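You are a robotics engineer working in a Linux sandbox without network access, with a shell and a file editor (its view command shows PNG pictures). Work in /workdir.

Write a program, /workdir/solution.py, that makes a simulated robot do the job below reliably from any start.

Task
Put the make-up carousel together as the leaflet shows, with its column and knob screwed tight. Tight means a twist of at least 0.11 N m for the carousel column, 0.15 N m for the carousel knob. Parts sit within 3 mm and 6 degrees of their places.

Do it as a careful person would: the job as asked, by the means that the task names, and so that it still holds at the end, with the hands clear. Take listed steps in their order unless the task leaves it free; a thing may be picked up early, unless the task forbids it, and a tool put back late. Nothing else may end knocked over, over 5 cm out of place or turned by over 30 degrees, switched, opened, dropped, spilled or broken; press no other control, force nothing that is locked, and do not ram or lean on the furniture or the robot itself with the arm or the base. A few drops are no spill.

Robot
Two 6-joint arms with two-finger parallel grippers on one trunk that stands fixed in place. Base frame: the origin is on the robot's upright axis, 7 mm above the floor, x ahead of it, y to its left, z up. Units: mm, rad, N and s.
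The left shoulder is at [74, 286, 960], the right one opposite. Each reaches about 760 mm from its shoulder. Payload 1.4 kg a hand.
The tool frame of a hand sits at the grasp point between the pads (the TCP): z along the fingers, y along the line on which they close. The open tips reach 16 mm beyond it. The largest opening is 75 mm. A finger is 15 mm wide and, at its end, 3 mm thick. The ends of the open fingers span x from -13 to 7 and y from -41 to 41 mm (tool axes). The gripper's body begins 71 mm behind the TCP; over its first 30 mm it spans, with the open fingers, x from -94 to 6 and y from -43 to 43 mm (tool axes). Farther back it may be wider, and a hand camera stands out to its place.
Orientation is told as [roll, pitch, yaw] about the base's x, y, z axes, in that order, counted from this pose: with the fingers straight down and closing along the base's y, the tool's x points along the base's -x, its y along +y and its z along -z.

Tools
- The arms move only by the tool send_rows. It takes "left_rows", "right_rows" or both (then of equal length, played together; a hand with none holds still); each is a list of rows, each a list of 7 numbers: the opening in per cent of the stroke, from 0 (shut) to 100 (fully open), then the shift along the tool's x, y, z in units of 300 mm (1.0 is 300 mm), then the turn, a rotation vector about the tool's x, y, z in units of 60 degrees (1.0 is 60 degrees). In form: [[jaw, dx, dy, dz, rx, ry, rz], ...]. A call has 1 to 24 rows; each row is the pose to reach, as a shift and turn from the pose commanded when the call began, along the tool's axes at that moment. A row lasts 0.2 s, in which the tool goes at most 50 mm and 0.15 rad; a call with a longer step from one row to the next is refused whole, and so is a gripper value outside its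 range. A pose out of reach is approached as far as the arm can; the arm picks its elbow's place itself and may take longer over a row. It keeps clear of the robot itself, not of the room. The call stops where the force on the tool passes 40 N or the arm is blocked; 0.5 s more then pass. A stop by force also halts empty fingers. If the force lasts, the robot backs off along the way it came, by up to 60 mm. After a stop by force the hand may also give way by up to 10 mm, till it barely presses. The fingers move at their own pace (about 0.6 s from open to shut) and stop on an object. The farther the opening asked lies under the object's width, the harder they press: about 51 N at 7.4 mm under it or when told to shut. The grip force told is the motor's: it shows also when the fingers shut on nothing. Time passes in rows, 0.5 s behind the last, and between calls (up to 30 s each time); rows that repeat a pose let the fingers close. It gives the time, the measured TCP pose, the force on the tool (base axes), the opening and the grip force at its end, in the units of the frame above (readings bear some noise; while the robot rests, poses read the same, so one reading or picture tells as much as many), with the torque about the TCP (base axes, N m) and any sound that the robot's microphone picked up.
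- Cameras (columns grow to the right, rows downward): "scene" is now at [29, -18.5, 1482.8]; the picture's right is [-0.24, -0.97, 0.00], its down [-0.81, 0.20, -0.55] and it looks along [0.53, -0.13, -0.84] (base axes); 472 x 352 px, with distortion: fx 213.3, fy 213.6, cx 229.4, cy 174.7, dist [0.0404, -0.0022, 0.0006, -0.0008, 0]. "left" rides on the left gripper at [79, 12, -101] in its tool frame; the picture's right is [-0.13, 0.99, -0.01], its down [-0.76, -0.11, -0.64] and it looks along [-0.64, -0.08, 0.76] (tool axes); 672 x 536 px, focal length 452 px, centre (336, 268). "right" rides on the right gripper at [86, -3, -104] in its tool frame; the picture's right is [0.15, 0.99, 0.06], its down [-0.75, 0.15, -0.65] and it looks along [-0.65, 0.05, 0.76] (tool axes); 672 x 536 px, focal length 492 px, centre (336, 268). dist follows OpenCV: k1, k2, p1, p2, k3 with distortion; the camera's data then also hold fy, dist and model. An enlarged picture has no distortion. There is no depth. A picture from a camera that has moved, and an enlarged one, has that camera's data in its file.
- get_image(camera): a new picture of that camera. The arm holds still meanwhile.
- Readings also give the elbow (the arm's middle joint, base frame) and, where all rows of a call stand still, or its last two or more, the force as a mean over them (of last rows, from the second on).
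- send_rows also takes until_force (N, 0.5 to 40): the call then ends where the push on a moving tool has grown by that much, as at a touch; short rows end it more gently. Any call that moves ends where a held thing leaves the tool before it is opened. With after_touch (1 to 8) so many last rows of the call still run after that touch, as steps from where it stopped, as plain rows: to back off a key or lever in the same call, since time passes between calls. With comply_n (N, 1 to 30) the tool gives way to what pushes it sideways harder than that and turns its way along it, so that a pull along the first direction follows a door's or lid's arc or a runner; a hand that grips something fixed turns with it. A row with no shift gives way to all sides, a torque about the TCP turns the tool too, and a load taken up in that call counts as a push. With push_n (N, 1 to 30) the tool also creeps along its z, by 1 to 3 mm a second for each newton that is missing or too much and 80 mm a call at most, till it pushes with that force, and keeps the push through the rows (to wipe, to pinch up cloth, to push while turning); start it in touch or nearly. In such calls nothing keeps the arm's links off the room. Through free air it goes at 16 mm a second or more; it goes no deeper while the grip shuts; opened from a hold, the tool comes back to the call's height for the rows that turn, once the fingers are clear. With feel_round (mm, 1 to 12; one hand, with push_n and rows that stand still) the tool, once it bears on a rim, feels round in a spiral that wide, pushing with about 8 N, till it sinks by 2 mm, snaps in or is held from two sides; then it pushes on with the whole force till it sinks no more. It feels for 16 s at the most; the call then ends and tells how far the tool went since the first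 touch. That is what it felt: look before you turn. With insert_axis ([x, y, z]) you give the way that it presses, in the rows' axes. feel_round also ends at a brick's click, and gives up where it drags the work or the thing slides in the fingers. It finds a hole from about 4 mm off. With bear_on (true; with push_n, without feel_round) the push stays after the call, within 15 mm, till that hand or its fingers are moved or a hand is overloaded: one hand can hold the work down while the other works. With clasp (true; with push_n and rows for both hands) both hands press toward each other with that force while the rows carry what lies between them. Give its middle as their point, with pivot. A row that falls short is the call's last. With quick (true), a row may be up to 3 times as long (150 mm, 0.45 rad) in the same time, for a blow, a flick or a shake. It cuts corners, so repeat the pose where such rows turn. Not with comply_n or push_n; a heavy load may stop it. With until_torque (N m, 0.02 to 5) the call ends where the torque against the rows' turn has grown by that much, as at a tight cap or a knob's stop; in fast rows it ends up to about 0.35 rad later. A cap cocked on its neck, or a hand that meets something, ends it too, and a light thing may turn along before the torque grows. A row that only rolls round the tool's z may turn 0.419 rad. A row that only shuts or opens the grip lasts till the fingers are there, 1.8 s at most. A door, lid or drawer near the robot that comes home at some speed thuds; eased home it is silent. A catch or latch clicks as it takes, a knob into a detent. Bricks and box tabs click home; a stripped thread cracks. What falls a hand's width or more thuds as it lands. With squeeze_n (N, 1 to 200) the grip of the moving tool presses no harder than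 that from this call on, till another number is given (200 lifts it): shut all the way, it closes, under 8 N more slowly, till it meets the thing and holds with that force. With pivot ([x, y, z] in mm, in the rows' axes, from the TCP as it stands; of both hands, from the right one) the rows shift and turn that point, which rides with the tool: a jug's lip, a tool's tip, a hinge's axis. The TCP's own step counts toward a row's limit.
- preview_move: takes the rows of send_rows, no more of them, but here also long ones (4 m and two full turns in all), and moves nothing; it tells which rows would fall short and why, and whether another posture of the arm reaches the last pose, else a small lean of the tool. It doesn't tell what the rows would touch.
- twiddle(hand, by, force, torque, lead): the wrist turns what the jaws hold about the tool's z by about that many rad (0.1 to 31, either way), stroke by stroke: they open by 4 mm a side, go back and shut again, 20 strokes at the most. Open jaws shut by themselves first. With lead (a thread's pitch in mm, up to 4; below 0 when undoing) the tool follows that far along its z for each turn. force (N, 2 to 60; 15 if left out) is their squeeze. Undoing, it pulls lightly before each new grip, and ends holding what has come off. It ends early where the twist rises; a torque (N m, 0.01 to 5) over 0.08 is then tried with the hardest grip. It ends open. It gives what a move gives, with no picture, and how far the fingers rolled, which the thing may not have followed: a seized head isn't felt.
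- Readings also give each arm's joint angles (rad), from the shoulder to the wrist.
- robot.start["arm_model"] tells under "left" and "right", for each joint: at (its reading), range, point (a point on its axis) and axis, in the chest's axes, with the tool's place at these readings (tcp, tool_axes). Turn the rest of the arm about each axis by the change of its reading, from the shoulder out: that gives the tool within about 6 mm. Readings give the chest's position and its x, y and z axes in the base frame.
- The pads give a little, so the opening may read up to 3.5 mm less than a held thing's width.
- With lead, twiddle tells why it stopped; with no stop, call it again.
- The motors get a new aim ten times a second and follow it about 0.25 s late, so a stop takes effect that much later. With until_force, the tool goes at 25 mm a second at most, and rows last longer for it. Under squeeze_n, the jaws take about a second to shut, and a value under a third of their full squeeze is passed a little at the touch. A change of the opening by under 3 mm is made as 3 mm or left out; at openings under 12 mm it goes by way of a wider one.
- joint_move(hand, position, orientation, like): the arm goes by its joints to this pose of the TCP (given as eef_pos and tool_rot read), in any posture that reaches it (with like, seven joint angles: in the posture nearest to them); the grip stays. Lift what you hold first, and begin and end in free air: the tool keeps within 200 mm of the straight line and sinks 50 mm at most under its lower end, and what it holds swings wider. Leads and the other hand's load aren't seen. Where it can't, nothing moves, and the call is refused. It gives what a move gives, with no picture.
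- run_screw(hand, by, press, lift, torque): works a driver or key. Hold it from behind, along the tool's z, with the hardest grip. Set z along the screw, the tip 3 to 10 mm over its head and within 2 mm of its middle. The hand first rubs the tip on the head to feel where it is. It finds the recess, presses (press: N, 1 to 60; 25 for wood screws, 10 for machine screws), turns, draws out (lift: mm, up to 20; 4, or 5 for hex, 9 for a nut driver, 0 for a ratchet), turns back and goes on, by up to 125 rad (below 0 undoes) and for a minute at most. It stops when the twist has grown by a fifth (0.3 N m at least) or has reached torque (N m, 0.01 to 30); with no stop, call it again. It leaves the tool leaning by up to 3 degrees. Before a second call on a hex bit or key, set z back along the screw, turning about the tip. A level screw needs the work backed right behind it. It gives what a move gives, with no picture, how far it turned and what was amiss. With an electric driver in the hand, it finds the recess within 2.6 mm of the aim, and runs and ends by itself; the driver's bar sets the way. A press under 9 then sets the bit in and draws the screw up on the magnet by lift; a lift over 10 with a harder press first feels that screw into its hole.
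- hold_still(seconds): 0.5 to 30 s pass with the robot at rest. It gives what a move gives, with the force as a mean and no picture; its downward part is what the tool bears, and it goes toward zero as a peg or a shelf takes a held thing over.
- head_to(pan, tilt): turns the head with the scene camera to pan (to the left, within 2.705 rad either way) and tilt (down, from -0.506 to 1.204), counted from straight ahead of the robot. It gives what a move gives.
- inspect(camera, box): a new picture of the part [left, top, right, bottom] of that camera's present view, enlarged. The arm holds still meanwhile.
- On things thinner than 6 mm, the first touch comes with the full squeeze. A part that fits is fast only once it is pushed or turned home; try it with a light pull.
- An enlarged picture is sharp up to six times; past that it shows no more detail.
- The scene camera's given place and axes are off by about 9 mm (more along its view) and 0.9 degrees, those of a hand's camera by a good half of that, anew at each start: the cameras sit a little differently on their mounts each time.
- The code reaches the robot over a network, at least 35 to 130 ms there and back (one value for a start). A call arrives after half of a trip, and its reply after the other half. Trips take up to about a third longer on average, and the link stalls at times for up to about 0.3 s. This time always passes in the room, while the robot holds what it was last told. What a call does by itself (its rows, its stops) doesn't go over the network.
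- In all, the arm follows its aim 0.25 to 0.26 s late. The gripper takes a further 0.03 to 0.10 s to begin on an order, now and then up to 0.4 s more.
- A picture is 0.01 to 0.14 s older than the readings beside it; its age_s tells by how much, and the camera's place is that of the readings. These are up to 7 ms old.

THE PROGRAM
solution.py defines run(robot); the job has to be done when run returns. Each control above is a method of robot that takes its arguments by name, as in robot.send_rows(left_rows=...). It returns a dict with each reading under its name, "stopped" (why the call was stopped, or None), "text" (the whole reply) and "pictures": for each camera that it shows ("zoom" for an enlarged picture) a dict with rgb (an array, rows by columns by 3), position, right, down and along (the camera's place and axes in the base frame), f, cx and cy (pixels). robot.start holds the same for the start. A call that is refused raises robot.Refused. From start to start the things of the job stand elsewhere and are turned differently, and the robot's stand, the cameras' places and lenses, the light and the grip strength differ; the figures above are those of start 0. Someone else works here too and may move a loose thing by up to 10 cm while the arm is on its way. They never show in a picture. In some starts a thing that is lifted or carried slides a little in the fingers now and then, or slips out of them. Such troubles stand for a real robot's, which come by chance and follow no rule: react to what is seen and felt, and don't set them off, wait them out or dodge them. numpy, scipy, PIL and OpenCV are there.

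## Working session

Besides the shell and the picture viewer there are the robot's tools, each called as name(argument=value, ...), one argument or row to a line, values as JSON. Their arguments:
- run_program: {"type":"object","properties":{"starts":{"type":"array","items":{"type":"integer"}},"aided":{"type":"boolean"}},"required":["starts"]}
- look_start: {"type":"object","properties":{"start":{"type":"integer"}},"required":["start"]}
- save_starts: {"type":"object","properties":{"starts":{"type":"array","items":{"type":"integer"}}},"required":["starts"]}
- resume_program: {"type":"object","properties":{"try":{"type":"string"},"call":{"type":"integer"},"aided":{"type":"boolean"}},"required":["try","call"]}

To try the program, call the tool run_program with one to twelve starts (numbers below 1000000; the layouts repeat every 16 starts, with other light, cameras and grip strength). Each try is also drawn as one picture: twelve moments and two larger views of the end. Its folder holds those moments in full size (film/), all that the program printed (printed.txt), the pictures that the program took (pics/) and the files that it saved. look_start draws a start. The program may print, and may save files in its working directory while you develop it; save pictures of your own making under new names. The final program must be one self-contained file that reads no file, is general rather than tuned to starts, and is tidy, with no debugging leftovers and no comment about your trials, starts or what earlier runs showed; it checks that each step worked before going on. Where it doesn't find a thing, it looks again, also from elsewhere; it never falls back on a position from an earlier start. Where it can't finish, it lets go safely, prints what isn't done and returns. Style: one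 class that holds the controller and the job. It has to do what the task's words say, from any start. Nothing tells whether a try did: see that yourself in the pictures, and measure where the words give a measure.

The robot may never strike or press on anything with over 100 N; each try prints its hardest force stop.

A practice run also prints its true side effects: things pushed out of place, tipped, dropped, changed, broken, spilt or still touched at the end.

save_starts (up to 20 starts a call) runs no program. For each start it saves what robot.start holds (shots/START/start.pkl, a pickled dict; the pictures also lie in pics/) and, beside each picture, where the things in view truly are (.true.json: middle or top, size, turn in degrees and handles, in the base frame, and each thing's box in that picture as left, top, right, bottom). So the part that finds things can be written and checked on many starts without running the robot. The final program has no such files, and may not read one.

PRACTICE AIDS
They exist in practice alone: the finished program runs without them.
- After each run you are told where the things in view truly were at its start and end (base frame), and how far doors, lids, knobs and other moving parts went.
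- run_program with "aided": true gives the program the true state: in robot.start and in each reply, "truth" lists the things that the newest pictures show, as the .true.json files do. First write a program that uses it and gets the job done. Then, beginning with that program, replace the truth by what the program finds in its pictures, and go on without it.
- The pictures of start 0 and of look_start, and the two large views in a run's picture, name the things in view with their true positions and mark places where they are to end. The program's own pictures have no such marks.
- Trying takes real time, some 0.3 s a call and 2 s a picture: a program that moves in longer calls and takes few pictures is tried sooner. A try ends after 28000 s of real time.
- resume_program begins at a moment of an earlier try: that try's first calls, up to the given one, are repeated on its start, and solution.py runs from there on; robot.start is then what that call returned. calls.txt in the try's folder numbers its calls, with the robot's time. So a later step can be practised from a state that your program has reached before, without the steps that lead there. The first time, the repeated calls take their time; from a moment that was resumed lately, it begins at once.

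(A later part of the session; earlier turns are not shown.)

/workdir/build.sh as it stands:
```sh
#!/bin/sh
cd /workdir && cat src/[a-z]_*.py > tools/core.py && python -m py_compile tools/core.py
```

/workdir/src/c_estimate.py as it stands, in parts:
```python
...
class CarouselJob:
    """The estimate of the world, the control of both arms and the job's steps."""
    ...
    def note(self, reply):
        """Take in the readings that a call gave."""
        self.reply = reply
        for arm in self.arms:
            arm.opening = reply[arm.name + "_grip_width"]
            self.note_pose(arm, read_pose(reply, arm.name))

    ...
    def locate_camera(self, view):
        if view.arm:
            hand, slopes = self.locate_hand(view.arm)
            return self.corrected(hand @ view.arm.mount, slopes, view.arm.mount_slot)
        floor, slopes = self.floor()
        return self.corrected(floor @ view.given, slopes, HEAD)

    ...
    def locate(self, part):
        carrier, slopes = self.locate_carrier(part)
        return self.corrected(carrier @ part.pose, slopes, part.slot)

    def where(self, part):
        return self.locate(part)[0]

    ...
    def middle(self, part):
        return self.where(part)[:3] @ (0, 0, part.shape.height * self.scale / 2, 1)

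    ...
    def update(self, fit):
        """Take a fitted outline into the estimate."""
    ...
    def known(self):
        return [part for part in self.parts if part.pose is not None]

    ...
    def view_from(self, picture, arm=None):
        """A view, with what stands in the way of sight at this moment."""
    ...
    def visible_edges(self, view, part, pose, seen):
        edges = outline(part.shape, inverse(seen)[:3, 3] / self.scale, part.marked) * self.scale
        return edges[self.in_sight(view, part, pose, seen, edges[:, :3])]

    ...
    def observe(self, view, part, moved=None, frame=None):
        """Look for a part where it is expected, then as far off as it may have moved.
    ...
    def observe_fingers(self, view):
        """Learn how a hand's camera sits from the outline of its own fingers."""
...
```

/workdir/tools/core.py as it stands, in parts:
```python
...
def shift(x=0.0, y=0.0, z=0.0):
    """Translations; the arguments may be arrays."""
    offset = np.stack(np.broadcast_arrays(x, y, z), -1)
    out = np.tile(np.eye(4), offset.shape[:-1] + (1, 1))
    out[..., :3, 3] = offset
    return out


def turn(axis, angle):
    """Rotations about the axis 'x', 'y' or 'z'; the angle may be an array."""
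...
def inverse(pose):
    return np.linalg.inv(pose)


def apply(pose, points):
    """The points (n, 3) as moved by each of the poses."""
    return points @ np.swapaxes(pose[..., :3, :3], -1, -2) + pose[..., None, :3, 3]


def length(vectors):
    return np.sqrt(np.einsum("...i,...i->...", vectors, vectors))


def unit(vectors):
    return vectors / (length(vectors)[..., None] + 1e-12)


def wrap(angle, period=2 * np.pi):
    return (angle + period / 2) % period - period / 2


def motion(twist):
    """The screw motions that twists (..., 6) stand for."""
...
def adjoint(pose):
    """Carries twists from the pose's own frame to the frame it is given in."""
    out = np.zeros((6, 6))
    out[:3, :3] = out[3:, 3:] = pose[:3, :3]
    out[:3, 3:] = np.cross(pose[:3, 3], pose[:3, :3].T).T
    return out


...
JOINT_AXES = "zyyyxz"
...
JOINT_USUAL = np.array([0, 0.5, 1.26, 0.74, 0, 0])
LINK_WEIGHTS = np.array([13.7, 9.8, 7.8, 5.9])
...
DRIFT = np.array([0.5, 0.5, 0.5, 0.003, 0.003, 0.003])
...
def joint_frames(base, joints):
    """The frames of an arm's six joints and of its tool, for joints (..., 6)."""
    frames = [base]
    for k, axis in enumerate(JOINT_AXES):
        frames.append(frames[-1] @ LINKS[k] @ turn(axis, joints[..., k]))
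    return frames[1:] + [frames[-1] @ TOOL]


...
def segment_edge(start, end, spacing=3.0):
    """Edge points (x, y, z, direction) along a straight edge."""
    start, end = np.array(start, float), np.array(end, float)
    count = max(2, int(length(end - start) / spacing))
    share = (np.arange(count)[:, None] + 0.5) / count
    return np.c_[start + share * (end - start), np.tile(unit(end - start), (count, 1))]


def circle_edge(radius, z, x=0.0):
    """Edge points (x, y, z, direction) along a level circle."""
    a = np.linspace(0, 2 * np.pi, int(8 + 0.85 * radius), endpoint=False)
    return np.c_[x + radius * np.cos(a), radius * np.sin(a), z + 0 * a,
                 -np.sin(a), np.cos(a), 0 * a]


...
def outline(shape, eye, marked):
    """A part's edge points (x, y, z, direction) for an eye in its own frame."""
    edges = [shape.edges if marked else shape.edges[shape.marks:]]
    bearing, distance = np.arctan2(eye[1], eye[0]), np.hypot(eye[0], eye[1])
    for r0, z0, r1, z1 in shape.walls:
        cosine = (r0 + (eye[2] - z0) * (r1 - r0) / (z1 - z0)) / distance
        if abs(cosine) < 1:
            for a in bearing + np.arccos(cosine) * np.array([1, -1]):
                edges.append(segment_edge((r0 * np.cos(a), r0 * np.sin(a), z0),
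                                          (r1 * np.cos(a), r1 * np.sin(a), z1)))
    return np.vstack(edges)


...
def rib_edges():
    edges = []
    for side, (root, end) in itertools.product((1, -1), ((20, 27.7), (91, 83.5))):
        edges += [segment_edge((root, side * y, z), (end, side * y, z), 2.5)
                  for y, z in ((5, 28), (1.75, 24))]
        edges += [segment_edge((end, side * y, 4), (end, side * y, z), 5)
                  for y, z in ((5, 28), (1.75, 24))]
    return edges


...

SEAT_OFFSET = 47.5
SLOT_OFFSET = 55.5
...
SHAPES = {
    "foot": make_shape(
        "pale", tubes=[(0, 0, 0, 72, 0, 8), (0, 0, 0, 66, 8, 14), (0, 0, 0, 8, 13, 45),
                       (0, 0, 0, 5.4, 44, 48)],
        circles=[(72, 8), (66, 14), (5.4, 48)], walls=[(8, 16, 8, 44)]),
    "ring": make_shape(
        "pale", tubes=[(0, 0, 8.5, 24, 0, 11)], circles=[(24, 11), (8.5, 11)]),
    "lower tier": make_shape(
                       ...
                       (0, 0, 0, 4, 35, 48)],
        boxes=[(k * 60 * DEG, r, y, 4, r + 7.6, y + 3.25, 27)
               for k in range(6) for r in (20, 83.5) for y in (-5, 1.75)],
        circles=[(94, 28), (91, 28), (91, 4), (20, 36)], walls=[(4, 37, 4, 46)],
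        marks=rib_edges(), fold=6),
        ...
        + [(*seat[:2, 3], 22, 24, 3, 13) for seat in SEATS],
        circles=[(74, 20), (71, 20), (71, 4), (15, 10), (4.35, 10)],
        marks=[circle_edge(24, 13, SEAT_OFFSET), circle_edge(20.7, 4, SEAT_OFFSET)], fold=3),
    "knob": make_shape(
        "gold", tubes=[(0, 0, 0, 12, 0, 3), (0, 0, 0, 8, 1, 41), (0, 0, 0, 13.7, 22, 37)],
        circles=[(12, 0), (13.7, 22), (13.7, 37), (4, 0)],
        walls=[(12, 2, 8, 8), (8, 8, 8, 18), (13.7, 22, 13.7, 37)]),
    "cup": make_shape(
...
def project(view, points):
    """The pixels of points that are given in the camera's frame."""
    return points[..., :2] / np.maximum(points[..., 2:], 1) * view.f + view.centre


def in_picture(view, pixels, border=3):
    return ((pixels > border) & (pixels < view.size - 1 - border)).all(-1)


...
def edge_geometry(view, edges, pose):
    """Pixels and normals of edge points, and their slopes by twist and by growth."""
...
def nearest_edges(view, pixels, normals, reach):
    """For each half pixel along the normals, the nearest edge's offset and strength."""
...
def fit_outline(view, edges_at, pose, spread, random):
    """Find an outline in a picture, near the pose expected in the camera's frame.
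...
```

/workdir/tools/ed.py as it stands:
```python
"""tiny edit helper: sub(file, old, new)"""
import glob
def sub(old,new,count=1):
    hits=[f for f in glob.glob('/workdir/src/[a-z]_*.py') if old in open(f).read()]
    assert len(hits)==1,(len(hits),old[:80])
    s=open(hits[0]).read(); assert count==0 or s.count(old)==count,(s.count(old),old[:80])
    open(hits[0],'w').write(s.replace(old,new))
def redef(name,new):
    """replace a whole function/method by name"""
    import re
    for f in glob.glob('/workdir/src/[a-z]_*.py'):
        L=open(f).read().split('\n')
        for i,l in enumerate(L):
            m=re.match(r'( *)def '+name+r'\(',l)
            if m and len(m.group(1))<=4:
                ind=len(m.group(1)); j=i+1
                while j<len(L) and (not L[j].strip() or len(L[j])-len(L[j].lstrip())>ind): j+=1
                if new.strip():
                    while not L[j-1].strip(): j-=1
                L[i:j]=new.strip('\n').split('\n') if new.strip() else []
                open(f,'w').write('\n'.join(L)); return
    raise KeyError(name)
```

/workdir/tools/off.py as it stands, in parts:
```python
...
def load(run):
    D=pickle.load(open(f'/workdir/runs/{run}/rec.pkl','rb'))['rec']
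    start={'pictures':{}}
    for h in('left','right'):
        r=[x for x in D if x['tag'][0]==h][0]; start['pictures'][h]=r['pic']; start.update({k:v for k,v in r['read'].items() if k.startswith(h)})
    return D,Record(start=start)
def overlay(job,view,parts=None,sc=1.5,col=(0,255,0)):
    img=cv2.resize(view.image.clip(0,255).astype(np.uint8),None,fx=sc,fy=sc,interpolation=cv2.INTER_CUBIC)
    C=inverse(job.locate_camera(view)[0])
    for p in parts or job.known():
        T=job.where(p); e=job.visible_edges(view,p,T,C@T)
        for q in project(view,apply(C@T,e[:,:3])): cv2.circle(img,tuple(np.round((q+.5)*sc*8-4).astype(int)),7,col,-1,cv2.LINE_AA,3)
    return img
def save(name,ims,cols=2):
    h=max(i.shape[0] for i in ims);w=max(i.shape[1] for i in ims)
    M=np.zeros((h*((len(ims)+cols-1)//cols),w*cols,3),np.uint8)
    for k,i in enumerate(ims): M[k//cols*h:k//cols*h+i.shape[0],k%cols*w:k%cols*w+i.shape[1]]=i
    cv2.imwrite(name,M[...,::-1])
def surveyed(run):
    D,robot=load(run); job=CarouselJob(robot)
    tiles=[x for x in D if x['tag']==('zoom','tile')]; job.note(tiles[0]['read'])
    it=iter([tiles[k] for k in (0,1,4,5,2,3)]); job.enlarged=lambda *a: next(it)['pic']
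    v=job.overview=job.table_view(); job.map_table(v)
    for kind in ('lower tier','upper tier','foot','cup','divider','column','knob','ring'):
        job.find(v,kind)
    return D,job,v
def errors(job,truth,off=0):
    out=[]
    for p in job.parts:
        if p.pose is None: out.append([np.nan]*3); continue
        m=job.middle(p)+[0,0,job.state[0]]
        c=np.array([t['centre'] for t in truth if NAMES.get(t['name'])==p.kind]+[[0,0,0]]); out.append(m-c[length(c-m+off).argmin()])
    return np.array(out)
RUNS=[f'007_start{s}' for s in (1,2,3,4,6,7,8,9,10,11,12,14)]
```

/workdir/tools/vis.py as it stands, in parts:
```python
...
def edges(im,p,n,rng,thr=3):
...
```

```bash
cd /workdir && python tools/t2.py 6 9 12 14 2 10 7 11| cut -c1-250; cat > tools/t3.py <<'E'
from off import *
def views(run):
    D,robot=load(run); job=CarouselJob(robot)
    V,job.state,job.covariance,P=pickle.load(open(f'/workdir/tmp/{run}.ekf','rb'))
    for p,T in zip(job.parts,P): p.pose=T
    for w in V:
        r=D[w['i']]; arm=job.arms[r['tag'][0]=='right']; job.note(r['read']); v=job.view_from(r['pic'],arm)
        yield job,v,[job.parts[i] for i in w['seen']]
if __name__=='__main__':
    C={}
    for run in ('007_start1','007_start3','007_start4','007_start6','007_start9'):
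        for job,v,ps in views(run):
            for p in ps: job.observe(v,p)
            for p in ps:
                m=apply(inverse(job.locate_camera(v)[0]),job.middle(p)[None])[0]; px=project(v,m); half=max(p.shape.radius,p.shape.height/2)*1.25*v.f/m[2]
                if p.kind in sys.argv[1:] and in_picture(v,px,half*.85) and px[1]+half<420:
                    sc=200/half; im=overlay(job,v,[p],sc); im=cv2.getRectSubPix(im,(400,400),tuple(px*sc)); C.setdefault(p.kind,[]).append((half,im))
    save('/workdir/tmp/a.png',[im for k in C for h,im in sorted(C[k],key=lambda a:-a[0])[:4]],4)
E
python tools/t3.py knob column "lower tier" "upper tier"
```

```text
multiprocessing.pool.RemoteTraceback: 
"""
Traceback (most recent call last):
  File "/workdir/tools/t2.py", line 20, in f
    views.append(dict(i=[id(x) for x in D].index(id(r)),cam=job.locate_camera(v)[0],seen=seen,poses=[job.where(p) for p in job.parts],scale=job.scale))
                                                                                                     ~~~~~~~~~^^^
  File "/workdir/tools/core.py", line 730, in where
    return self.locate(part)[0]
           ~~~~~~~~~~~^^^^^^
  File "/workdir/tools/core.py", line 727, in locate
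    return self.corrected(carrier @ part.pose, slopes, part.slot)
                          ~~~~~~~~^~~~~~~~~~~
ValueError: matmul: Input operand 1 does not have enough dimensions (has 0, gufunc core with signature (n?,k),(k,m?)->(n?,m?) requires 1)
"""

The above exception was the direct cause of the following exception:

Traceback (most recent call last):
  File "/workdir/tools/t2.py", line 25, in <module>
    for s in Pool(2).map(f,[r for r in RUNS if len(sys.argv)<2 or r[9:] in sys.argv]): print(s)
             ~~~~~~~~~~~^^^^^^^^^^^^^^^^^^^^^^^^^^^^^^^^^^^^^^^^^^^^^^^^^^^^^^^^^^^^^
ValueError: matmul: Input operand 1 does not have enough dimensions (has 0, gufunc core with signature (n?,k),(k,m?)->(n?,m?) requires 1)
```

View /workdir/tmp/a.png

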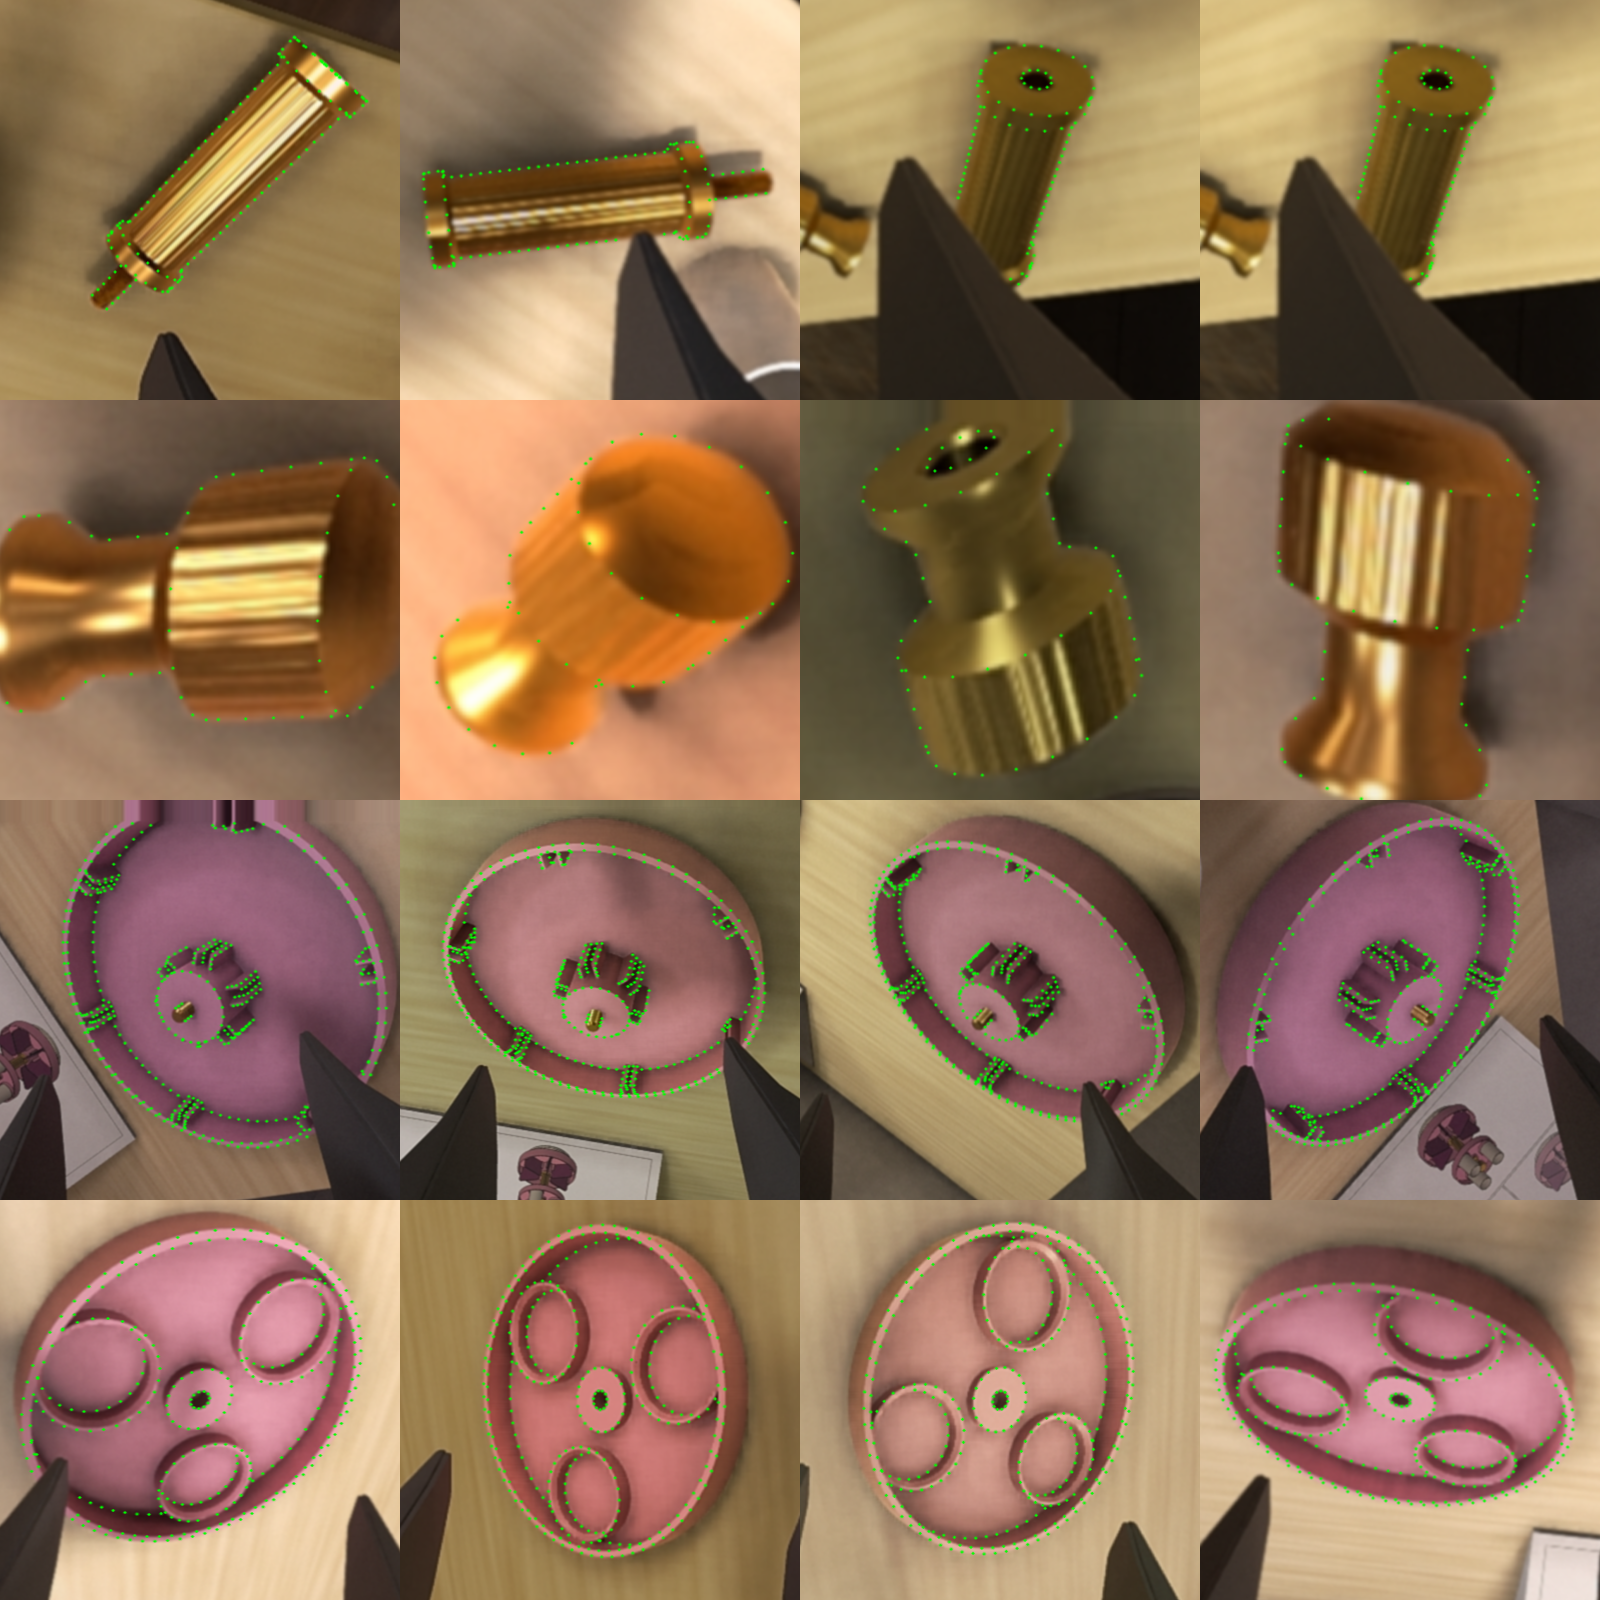

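```bash
cd /workdir && sed -i 's/,poses=\[job.where(p) for p in job.parts\]//' tools/t2.py && cat > /tmp/e.py <<'E'
import sys; sys.path.insert(0,'/workdir/tools')
from ed import *
sub("circles=[(94, 28), (91, 28), (91, 4), (20, 36)]","circles=[(94, 0), (94, 28), (91, 28), (91, 4), (20, 36)]")
sub("circles=[(74, 20), (71, 20)","circles=[(74, 0), (74, 20), (71, 20)")
sub("circles=[(72, 8), (66, 14)","circles=[(72, 0), (72, 8), (66, 14)")
sub("circles=[(24, 11), (8.5, 11)]","circles=[(24, 11), (8.5, 11), (8.5, 0)]")
sub("int(8 + 0.85 * radius)","int(9 * np.sqrt(radius))")
E
python /tmp/e.py; ./build.sh; python tools/t2.py 1 3 4 6 8 9 12 14 | cut -c1-150
cat > tools/t4.py <<'E'
from t3 import *
from multiprocessing import Pool
def f(run):
    out=[]; rng=np.random.default_rng(0)
    for n,(job,v,ps) in enumerate(views(run)):
        if n%3: continue
        for p in ps:
            T=job.where(p); C=job.locate_camera(v)[0]; seen=inverse(C)@T
            A=adjoint(inverse(seen))*np.r_[[1.5]*3,[.01]*3]*float(sys.argv[1]); S=np.diag([.1]*3+[.001]*3+[.003])**2; S[:6,:6]+=A@A.T
            F=[];t=time.time()
            for k in range(4):
                F.append(fit_outline(v,lambda at: job.visible_edges(v,p,T,at),seen@motion(A@rng.normal(size=6)*(k>0)),S,rng))
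            t=(time.time()-t)/4
            if all(F) and len(F[0].edges)>40:
                b=max(F,key=lambda f:f.score); X=b.edges[:,:3]
                px,nn,sl=edge_geometry(v,b.edges,b.pose)
                d=[np.sqrt(np.mean(((project(v,apply(f.pose,X))-px)*nn).sum(1)**2)) for f in F]
                o,w=nearest_edges(v,px,nn,4)
                out.append((p.kind,b.score,[f.score for f,e in zip(F,d) if e>1],t,b.edges/job.scale,sl[:,:3],o[:,8],w[:,8]))
    return out
if __name__=='__main__':
    R=sum(Pool(2).map(f,[f'007_start{s}' for s in (1,3,4,6,8,9,12,14)]),[])
    pickle.dump(R,open('/workdir/tmp/res.pkl','wb'))
    for k in SHAPES:
        r=[x for x in R if x[0]==k]; bad=sum((x[2] for x in r),[])
        print(k,len(r),'score',np.percentile([x[1] for x in r],[2,10,50,90]),'wrong %.3f'%(len(bad)/4/len(r)),np.percentile(bad or [0],[10,50,90]),'t %.3f'%np.mean([x[3] for x in r]))
E
python tools/t4.py 1
```

```text
1 4s s=1.076/1.069 [-14.82   2.44   4.57] 4.6 F F FCCKLCUF LFC LC LK ULF UFLCCRCD LCF LFU LUFCC LFU LCCFCR LFCCK LCCUCFCR LCCCFR L LFCC ULF LFUC lcFCC
3 5s s=0.968/0.972 [-8.81 -4.35  2.15] 7.1 F F FLFCKC UFCKC UFCCRDDDD UFCRDDDDDD UFCCRdDDDD LCCK LCCCK UFCCLR LC U LCC UFCKRC UFCRCKD UFClK LCC UFCClR
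4 4s s=0.975/0.972 [-1.6  13.1   1.22] 16.7 F F FLFCRKC U LCF LCF L LCFR LFCCC LFCC UFCK LF LUFCCK LCC FLU FLKCR LC UFCKR UFCKRD U LFC UFCKRLD LFCRU L
6 5s s=1.086/1.083 [0.78 6.68 2.75] 9.0 F F FLFCKRC L UFCR LC ULFRCD LC UFCLKR L L LFCCKR UFCDD LUCFCRC UFCRDD LRCC UFCRD LR LRC LR LCC UFCR UFCR UFCK
8 5s s=1.037/1.021 [4.2  9.09 1.16] 10.1 F F FLFCCRkD UFkCD FkU FUk FUkL FUk FUk ULFCCK UFCCkLDDDDDD UFCkC C UFCkCLDDDD FCU LCCFkRU LCkC UFCKDDDDDD LF
9 4s s=1.023/1.028 [-6.02  1.43  4.02] 2.7 F F FLCCFRC LCC UFCCKRLDD LF UFCKDDDDD LUFCCD LCCF LCC LC LC LC lf lf fL lf Lf fL FL fl FL LFCCCR LUFCCCKRC
12 5s s=0.992/0.986 [ 3.15 11.68  0.1 ] 21.8 F F FLCCCC LKCFC LC LFUCK LUFKCRD lUFKC LUFKCR UFLKCR LCC LC UFKLR LUFCCR LC LC LKFR FLUKRC LFKR UFKR LFU
14 5s s=0.929/0.938 [-4.69 -2.28  4.52] 3.2 F F FFKCRUDDDDD FK FLKUC UDDDDDD UFCKRD LCK UFLKCRDD lcKCCF LC UFCKDD FK LFUC LCKF LKFC LCK LFCCKUR UDDD U
foot 88 score [0.6  0.66 0.72 0.76] wrong 0.000 [0. 0. 0.] t 0.022
ring 44 score [0.58 0.65 0.77 0.86] wrong 0.000 [0. 0. 0.] t 0.014
lower tier 82 score [0.48 0.52 0.59 0.64] wrong 0.003 [0.52 0.52 0.52] t 0.033
divider 90 score [0.47 0.5  0.62 0.73] wrong 0.075 [0.44 0.5  0.67] t 0.016
column 52 score [0.52 0.56 0.66 0.75] wrong 0.019 [0.61 0.67 0.69] t 0.019
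upper tier 67 score [0.44 0.56 0.66 0.72] wrong 0.007 [0.24 0.27 0.31] t 0.027
knob 54 score [0.49 0.52 0.62 0.68] wrong 0.000 [0. 0. 0.] t 0.016
cup 107 score [0.51 0.57 0.69 0.84] wrong 0.014 [0.43 0.44 0.72] t 0.017
```

```bash
cd /workdir && cat > tools/t5.py <<'E'
from off import *
R=pickle.load(open('/workdir/tmp/res.pkl','rb'))
for k in SHAPES:
    r=[x for x in R if x[0]==k and x[1]>.52]
    E,G,o,w=[np.concatenate([x[i] for x in r]) for i in(4,5,6,7)]
    groups={}
    for e,g,oo,ww in zip(E,G,o,w):
        f=SHAPES[k].fold; a=np.arctan2(e[1],e[0]); rad=np.r_[unit(e[:2]),0]; rr=length(e[:2])
        Rz=turn('z',-(a-wrap(a,2*np.pi/f)))[:3,:3]; x=Rz@e[:3]; d=Rz@e[3:]; gl=Rz@g
        if k=='divider': key=('side' if abs(e[5])>.999 else 'bottom' if e[2]<1 else 'top' if abs(e[5])<.01 else 'corner',); J=[g[0]*np.sign(e[0]),g[1]*np.sign(e[1]),g[2]]
        elif abs(e[5])<1e-6 and abs(rad@e[3:])<1e-6 and (k!='upper tier' or min(abs(rr-np.array([74,71,15,4.35])))<.01): key=('circle',round(rr,1),round(e[2],1)); J=[g@rad,g[2],0]
        elif k=='upper tier': u=x[:2]-[SEAT_OFFSET,0]; key=('seat',round(length(u),1),round(e[2],1)); J=[gl[:2]@unit(u),gl[2],gl[0]]
        elif k=='lower tier' and rr>10: key=('rib',round(abs(x[1]),2),'vert' if abs(e[5])>.5 else 'top',rr>50); J=[gl[0],gl[1]*np.sign(x[1]),gl[2]]
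        else: key=('wall',int(e[2]//(4 if k=='knob' else 200)),round(rr) if k!='knob' else 0); J=[g@rad,0,0]
        groups.setdefault(key,[]).append([*J,oo,ww])
    print('==',k)
    for key in sorted(groups):
        A=np.array(groups[key]); x=np.zeros(3)
        if len(A)<40: continue
        for wd in(2,2,1.5,1,1,.7,.7,.7):
            m=A[:,3]-A[:,:3]@x; W=A[:,4]/(1+(m/wd)**2)**2; x+=np.linalg.solve((A[:,:3].T*W)@A[:,:3]+np.eye(3)*3,(A[:,:3].T*W)@m-3*x)
        print(' ',*key,x,'q%.2f'%W.mean(),end=';')
    print()
E
python tools/t5.py; python - <<'E'
import sys; sys.path.insert(0,'tools')
from t3 import *
for s in (4,12,8):
    job=next(views(f'007_start{s}'))[0]; D,_=load(f'007_start{s}'); E=errors(job,D[0]['truth']); print(errors(job,D[0]['truth'],np.median(E,0)).T.round(1))
E
```

```text
== foot
  circle 5.4 48.0 [-0.03 -0.04  0.  ] q0.70;  circle 66.0 14.0 [-0.02  0.05  0.  ] q0.71;  circle 72.0 0.0 [-0.11 -0.22  0.  ] q0.34;  circle 72.0 8.0 [ 0.02 -0.02  0.  ] q0.87;  wall 0 8 [-0.15  0.    0.  ] q0.83;
== ring
  circle 8.5 0.0 [-0.01  0.06  0.  ] q0.40;  circle 8.5 11.0 [-0.12  0.06  0.  ] q0.78;  circle 24.0 11.0 [ 0.   -0.03  0.  ] q0.78;
== lower tier
  circle 20.0 36.0 [0.06 0.03 0.  ] q0.79;  circle 91.0 4.0 [ 0.   -0.01  0.  ] q0.72;  circle 91.0 28.0 [-0.12 -0.03  0.  ] q0.77;  circle 94.0 0.0 [-0.25  0.15  0.  ] q0.41;  circle 94.0 28.0 [0.1  0.05 0.  ] q0.65;  rib 1.75 top False [-0.    0.02 -0.04] q0.35;  rib 1.75 top True [-0.   -0.   -0.06] q0.38;  rib 1.75 vert False [-0.55  0.03 -0.  ] q0.65;  rib 1.75 vert True [ 0.45  0.01 -0.  ] q0.65;  rib 5.0 top False [-0.    0.26 -0.05] q0.57;  rib 5.0 top True [-0.    0.29  0.02] q0.61;  rib 5.0 vert False [-0.71  0.07 -0.  ] q0.58;  rib 5.0 vert True [ 0.53  0.11 -0.  ] q0.57;  wall 0 4 [-0.11  0.    0.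  ] q0.77;
== divider
  bottom [ 0.   -0.    0.05] q0.64;  corner [-0.16 -0.09 -0.24] q0.54;  side [ 0.02 -0.01  0.  ] q0.66;  top [ 0.   -0.01  0.04] q0.67;
== column
  circle 4.0 0.0 [0.01 0.37 0.  ] q0.50;  circle 15.0 0.0 [-0.02 -0.12  0.  ] q0.65;  circle 15.0 6.0 [-0.05 -0.05  0.  ] q0.56;  circle 15.0 78.0 [0.   0.07 0.  ] q0.61;  circle 15.0 84.0 [-0.05  0.1   0.  ] q0.66;  wall 0 4 [-0.05  0.    0.  ] q0.60;  wall 0 13 [-0.07  0.    0.  ] q0.74;  wall 0 15 [-0.13  0.    0.  ] q0.68;
== upper tier
  circle 4.3 10.0 [-0.07  0.04  0.  ] q0.88;  circle 4.4 10.0 [-0.06  0.02  0.  ] q0.85;  circle 15.0 10.0 [0.08 0.02 0.  ] q0.77;  circle 71.0 4.0 [-0.09  0.15  0.  ] q0.71;  circle 71.0 20.0 [-0.05  0.    0.  ] q0.83;  circle 74.0 0.0 [-0.28  0.43  0.  ] q0.42;  circle 74.0 20.0 [0.2 0.  0. ] q0.63;  seat 20.7 4.0 [-0.24  0.19 -0.37] q0.76;  seat 24.0 13.0 [-0.09  0.04 -0.45] q0.65;
== knob
  circle 4.0 0.0 [0.13 0.38 0.  ] q0.54;  circle 12.0 0.0 [ 0.03 -0.05  0.  ] q0.61;  circle 13.7 22.0 [-0.14 -0.05  0.  ] q0.60;  circle 13.7 37.0 [-0.14  0.04  0.  ] q0.66;  wall 0 0 [0.38 0.   0.  ] q0.60;  wall 1 0 [0.15 0.   0.  ] q0.65;  wall 2 0 [-0.04  0.    0.  ] q0.65;  wall 3 0 [-0.06  0.    0.  ] q0.68;  wall 4 0 [-0.04  0.    0.  ] q0.61;  wall 5 0 [-0.06  0.    0.  ] q0.72;  wall 6 0 [0.04 0.   0.  ] q0.74;  wall 7 0 [0.05 0.   0.  ] q0.75;  wall 8 0 [-0.01  0.    0.  ] q0.73;
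== cup
  circle 17.8 60.0 [-0.02 -0.01  0.  ] q0.80;  circle 20.0 0.0 [-0.07  0.04  0.  ] q0.46;  circle 20.0 60.0 [ 0.03 -0.01  0.  ] q0.71;  wall 0 20 [0.02 0.   0.  ] q0.65;
[[ -6.5  -8.3 -13.5   0.6   0.9   3.8   4.4   0.    2.8  -1.6  -0.2  -7.  -11.1 -16.1 -18.1]
 [ 17.   12.8  16.3  13.   13.1  13.3  13.4  13.5  13.7  12.4  20.9  12.3  12.2  11.1  11. ]
 [  1.4   1.3   1.4   0.9   1.2   0.7   0.8   1.1   0.7   1.8   0.7   1.1   1.2   1.2   1.2]]
[[  2.    4.4  -4.2   8.4   7.8   9.2  10.5   9.5   7.5  -3.9   8.3   1.4 -10.4  -5.2  -9.5]
 [ 14.4  17.1  17.4   9.2   9.1   8.8   9.8   8.8   9.5  11.4  14.3  17.   13.   11.7  15.9]
 [  0.1   0.8   0.1  -0.2  -0.5   0.   -0.5   0.   -0.8   0.1   0.3   0.8   0.1   0.1   0.1]]
[[ 2.8 -2.1 -0.4  7.3  4.7  5.7  5.7  6.9  6.2  1.4  7.5 -0.5 -4.4 -2.2  4.2]
 [10.  12.5 16.   4.9  5.9  4.9  5.2  5.1  4.7  7.9  9.1 12.3 14.4 15.2 12.9]
 [ 1.9  0.7  1.9  0.7  1.4  0.9  0.9  1.3  0.5  1.8  1.4 -0.1  1.2  1.2  1.2]]
```

```bash
cd /workdir && cat > /tmp/e.py <<'E'
import sys; sys.path.insert(0,'/workdir/tools')
from ed import *
sub("SEAT_OFFSET = 47.5","SEAT_OFFSET = 47.0")
sub("circle_edge(20.7, 4","circle_edge(20.6, 4")
sub("((20, 27.7), (91, 83.5))","((20, 27), (91, 84))")
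sub("""        edges += [segment_edge((root, side * y, z), (end, side * y, z), 2.5)
                  for y, z in ((5, 28), (1.75, 24))]
""","""        edges.append(segment_edge((root, side * 5.25, 28), (end, side * 5.25, 28), 2.3))
""")
sub("((5, 28), (1.75, 24))","((5.15, 28), (1.75, 24))")
sub("r + 7.6, y + 3.25, 27)","r + 7, y + 3.4, 27)")
sub("(20, 83.5) for y in (-5, 1.75)","(20, 84) for y in (-5.15, 1.75)")
sub("(0, 0, 0, 13.7, 22, 37)","(0, 0, 0, 13.6, 22, 37)")
sub("(13.7, 22), (13.7, 37)","(13.6, 22), (13.6, 37)")
sub("(12, 2, 8, 8), (8, 8, 8, 18), (13.7, 22, 13.7, 37)","(12, 2.8, 8, 8), (8, 8, 8, 18), (13.65, 22, 13.65, 37)")
sub("z1)))\n    return np.vstack(edges)","z1), 2))\n    return np.vstack(edges)")
E
python /tmp/e.py; ./build.sh
cat > tools/k1.py <<'E'
"""independent camera poses per view, things tied to truth"""
from off import *
from multiprocessing import Pool
def f(run):
    core.DRIFT[:]=[2.5]*3+[.015]*3
    D,job,v=surveyed(run); T=D[0]['truth']; out=[]
    def meas(H,e,sg):
        K=job.covariance@H.T@np.linalg.inv(H@job.covariance@H.T+np.eye(len(H))*sg**2); job.state+=K@e; job.covariance-=K@H@job.covariance
    off=np.nanmedian(errors(job,T),0); goal=[None if p.pose is None else job.middle(p)-e for p,e in zip(job.parts,errors(job,T,off))]
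    for p,g in zip(job.parts,goal):
        if p.kind not in('divider','knob','column'):
            m=job.middle(p); meas((adjoint(shift(*-m))@job.locate(p)[1])[:2],(g-m)[:2],.35)
    meas(np.eye(1,len(job.state)),np.array([T[0]['foot_top_z'][0]-job.state[0]]),.3)
    for ps in range(2):
      for r in D:
        if r['tag'][0] not in('left','right'): continue
        arm=job.arms[r['tag'][0]=='right']; job.note(r['read']); v=job.view_from(r['pic'],arm)
        if r['tag'][1].startswith('jaw'):
            if not ps: job.observe_fingers(v)
            if r['tag'][1]!='jaw 100': continue
        C=inverse(job.locate_camera(v)[0]); A=np.zeros((6,6))
        for p in sorted(job.known(),key=lambda p:-len(job.visible_edges(v,p,job.where(p),C@job.where(p)))):
            if p.kind=='divider': continue
            fit=job.fit(v,p)
            if fit and fit.score>.53 and len(fit.edges)>50:
                job.update(fit); B=adjoint(inverse(job.where(p))@job.locate_camera(v)[0])
                I=np.linalg.solve(np.eye(7)+fit.information@np.diag(fit.blur**2),fit.information); A+=B.T@I[:6,:6]@B
        if ps: out.append(dict(h=arm.name,q=arm.joints,dirs=arm.directions,read=arm.read,base=arm.base,mount=arm.mount@motion(job.state[arm.mount_slot]),cam=shift(z=job.state[0])@job.locate_camera(v)[0],A=A))
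    return out
if __name__=='__main__':
    pickle.dump(Pool(2).map(f,[r for r in RUNS if r[9:] not in('7','11')]),open('/workdir/tmp/k1.pkl','wb'))
E
cat > tools/k2.py <<'E'
from off import *
from scipy.linalg import logm
def log(T):
    L=logm(T).real; return np.r_[L[:3,3],L[2,1],L[0,2],L[1,0]]
def feats(w):
    fr=joint_frames(w['base'],w['q']); P=[f[:3,3] for f in fr]; F=[]
    cs=np.array([(P[1]+P[2])/2,(P[2]+P[3])/2,P[4],P[5]+57*fr[5][:3,2]+8*fr[5][:3,0]])
    for k,(ax,first) in enumerate(zip(JOINT_AXES,(0,0,1,2,3,3))):
        A=adjoint(fr[k]); j=3+'xyz'.index(ax); s=A[:,j]*.01; q=w['q'][k]-JOINT_USUAL[k]
        M=np.cross(LINK_WEIGHTS[first:]@(cs[first:]-P[k])/1000,[0,0,-1]); tau=M@A[3:,j]
        for n,val in(('off',1),('gain',q),('sin',np.sin(q)),('sin',np.cos(q)),('s2',np.sin(2*q)),('s2',np.cos(2*q)),('s3',np.sin(3*q)),('s3',np.cos(3*q)),('grav',tau),('gs',np.tanh(tau/.03)),('dir',w['dirs'][k])): F.append((f'{n}{k}',k,s*val))
        B=adjoint(fr[k]@turn(ax,-w['q'][k]))
        for c in range(6):
            if c!=j: F.append((f'b{k}{c}',k,B[:,c]*(1 if c<3 else .01)))
        if k==0: F.append(('bend',0,adjoint(shift(*P[0]))[:,3:]@M*.01))
    A=adjoint(w['read'])
    for c in range(6): F.append((f'tool{c}',6,A[:,c]*(1 if c<3 else .01)))
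    return F
sets=[[w for w in run if w['h']==h] for run in pickle.load(open('/workdir/tmp/k1.pkl','rb')) for h in('left','right')]
DROP=sys.argv[1:]
for S in sets:
    for w in S:
        F=[f for f in feats(w) if not any(f[0].startswith(d) for d in DROP)]; names=[f[0] for f in F]; w['tw']=np.zeros((7,6,len(F)))
        for i,(n,k,t) in enumerate(F): w['tw'][k,:,i]=t
groups=list(dict.fromkeys(names)); gi=np.array([groups.index(n) for n in names])
sg=np.ones(len(groups))*.5; mus=[np.zeros(len(names)) for S in sets]; noise=np.array([.3]*3+[.002]*3)
for outer in range(5):
    N=[];res=[]
    for S,mu in zip(sets,mus):
        A=0;b=0
        for w in S:
            E=np.eye(4);J=0
            for tw in w['tw']: J=J+adjoint(E)@tw; E=E@motion(tw@mu)
            T=E@w['read']; J=adjoint(inverse(T))@J; e=log(inverse(T)@w['cam']@inverse(w['mount']))
            B=adjoint(inverse(w['mount'])); I=B.T@w['A']@B; I=np.linalg.solve(np.eye(6)+I@np.diag(noise**2),I)
            chi=e@I@e
            if outer: I=I/(1+(chi/30)**2)
            if np.linalg.eigvalsh(w['A'])[0]>3: res.append(np.r_[e,chi])
            A=A+J.T@I@J;b=b+J.T@I@(e+J@mu)
        N.append((A,b))
    for it in range(60):
        num=np.zeros(len(groups));den=num.copy();mus=[]
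        for A,b in N:
            C=np.linalg.inv(A+np.diag(1/sg[gi]**2)); mu=C@b; mus.append(mu); np.add.at(num,gi,mu**2); np.add.at(den,gi,1-np.diag(C)/sg[gi]**2)
        sg=np.sqrt(num/np.maximum(den,1e-9)).clip(1e-3,10)
    res=np.abs(res)*[1,1,1,1e3,1e3,1e3,1]; print(len(res),np.percentile(res,68,axis=0),np.percentile(res,97,axis=0))
M=np.array(mus)
print('; '.join(f'{g} {s:.2f}'+(f' (m {M[::2,gi==i].mean():.2f} {M[1::2,gi==i].mean():.2f})' if abs(M[:,gi==i].mean())>.5*s else '') for i,(g,s) in enumerate(zip(groups,sg)) if s>.03))
E
time python tools/k1.py; python tools/k2.py
```

```text
236 [   3.71    4.41    4.54   30.22   35.94   40.33 1666.37] [  11.04   12.77   11.7    65.84   70.07   95.46 5406.  ]
236 [0.37 0.39 0.39 1.24 1.15 1.28 4.96] [ 1.4   0.96  0.9   3.42  3.16  4.1  29.99]
236 [0.33 0.35 0.29 1.03 1.   1.29 4.15] [ 1.37  1.02  1.    2.95  2.23  3.57 26.57]
236 [0.31 0.33 0.28 0.96 0.97 1.17 3.8 ] [ 1.31  0.94  0.72  2.55  2.19  3.02 25.44]
236 [0.3  0.33 0.29 0.92 0.96 1.15 3.7 ] [ 1.29  0.94  0.72  2.55  2.31  2.99 19.81]
off0 0.50; s30 0.05; dir0 0.18 (m -0.17 -0.18); b00 10.00; b01 2.91; b02 0.05; b03 0.23; b04 1.59 (m -1.54 -1.45); bend 0.07 (m 0.06 0.06); off1 0.48; gs1 0.48; b10 0.72; b12 3.10 (m -2.55 -1.52); b13 0.09; sin2 0.31; s32 0.05; grav2 0.07 (m 0.04 0.04); b22 0.48; b25 0.38; off3 4.52; grav3 0.63 (m 0.59 0.55); gs3 0.15 (m 0.10 0.11); b30 0.27; b33 0.05; off4 1.91; gain4 0.43; s24 0.31; grav4 1.71; gs4 0.12 (m 0.08 0.05); dir4 0.09; off5 4.47; gain5 0.04; b51 0.20; b52 0.34; b53 1.35; tool0 0.19; tool1 0.25; tool2 0.76 (m -0.60 -0.37); tool3 0.11; tool4 0.16 (m 0.05 0.11); tool5 0.13
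real	1m22.162s
user	2m13.507s
sys	0m1.450s
```

```bash
cd /workdir && cat >> tools/k2.py <<'E'
for g in 'b00 b01 b12 b04 off0 off1 gs1 off3 off4 grav4 off5 b53 dir0 dir4 grav3'.split():
    if g in names: print(g,M[:,names.index(g)].round(1).tolist())
E
python tools/k2.py | tail -15
```

```text
b00 [-1.4, 17.0, -17.0, 7.9, 3.3, 15.2, 14.8, -4.3, 7.3, -4.5, 5.5, -13.9, 5.8, 5.0, 3.1, 18.5, 10.8, -10.0, 2.9, -1.0]
b01 [-0.0, -6.1, 4.6, -1.8, -0.2, 1.9, -2.8, -2.6, -1.2, 0.6, -7.7, -1.8, 0.3, -2.0, 1.7, 1.3, -1.8, -1.0, 1.5, -2.3]
b12 [-0.4, -5.4, 1.9, -3.0, -1.7, -2.7, -4.9, 1.2, -3.7, -1.5, -3.2, 1.6, -4.2, -0.6, -2.4, -4.7, -3.9, 0.8, -2.9, -1.0]
b04 [-1.4, -2.2, -0.8, -1.3, -1.2, -0.8, -1.7, -0.8, -1.6, -1.7, -2.3, -1.6, -0.9, -1.9, -1.9, -1.6, -2.1, -0.7, -1.5, -1.9]
off0 [-0.4, 0.1, -0.3, -1.0, 0.0, 0.2, 0.4, 0.1, 0.5, 0.4, -0.6, -0.2, -0.5, -0.6, 0.3, 0.7, -0.4, -0.0, 0.3, -1.0]
off1 [0.4, 0.4, -0.1, -0.1, 0.1, -0.1, 0.3, 0.1, 0.2, 0.3, 0.3, 0.2, 0.1, 0.7, 0.3, 0.3, 0.4, -0.1, 0.1, 0.3]
gs1 [0.4, 0.4, -0.1, -0.1, 0.1, -0.1, 0.3, 0.1, 0.2, 0.3, 0.3, 0.2, 0.1, 0.7, 0.3, 0.3, 0.4, -0.1, 0.1, 0.3]
off3 [-0.3, 7.3, -7.0, 3.4, 1.5, 6.5, 6.6, -1.7, 3.3, -1.3, 2.2, -6.8, 3.6, 2.3, 0.8, 8.2, 5.7, -3.9, 1.7, -0.8]
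off4 [-1.8, -1.8, 0.7, -2.7, 0.5, 0.6, -0.5, 0.1, 1.0, 1.5, -2.7, -0.3, 2.8, -1.5, 0.9, 0.6, -1.5, -1.0, 0.8, -2.6]
grav4 [0.8, 0.2, 0.6, 1.7, 0.7, 0.1, 0.6, -0.4, 0.9, 1.7, 0.2, 1.8, -3.9, 0.1, 0.2, -0.0, -0.1, 1.5, 1.3, -0.1]
off5 [-4.8, 7.8, -3.3, -1.6, 1.2, -1.4, 1.6, 7.6, 4.2, 1.7, 9.8, 3.6, 8.7, 0.1, -1.7, -2.6, -0.8, -4.1, -1.4, 1.8]
b53 [-0.9, -0.9, 0.3, -1.4, 0.2, 0.3, -0.2, 0.1, 0.5, 0.7, -1.4, -0.1, 1.4, -0.7, 0.4, 0.3, -0.8, -0.5, 0.4, -1.3]
dir0 [-0.2, -0.2, -0.2, -0.1, -0.2, -0.2, -0.2, -0.2, -0.2, -0.2, -0.2, -0.2, -0.2, -0.3, -0.2, -0.2, -0.1, -0.2, -0.1, -0.1]
dir4 [-0.1, -0.1, -0.1, 0.0, 0.0, -0.1, -0.0, -0.1, -0.1, -0.1, -0.0, -0.0, 0.2, -0.1, -0.0, -0.0, -0.1, -0.0, -0.0, -0.1]
grav3 [0.3, 0.7, 0.4, 0.8, 0.6, 0.6, 0.7, 0.5, 0.7, 0.7, 0.8, 0.4, 0.5, 0.5, 0.5, 0.6, 0.8, 0.5, 0.7, 0.2]
```

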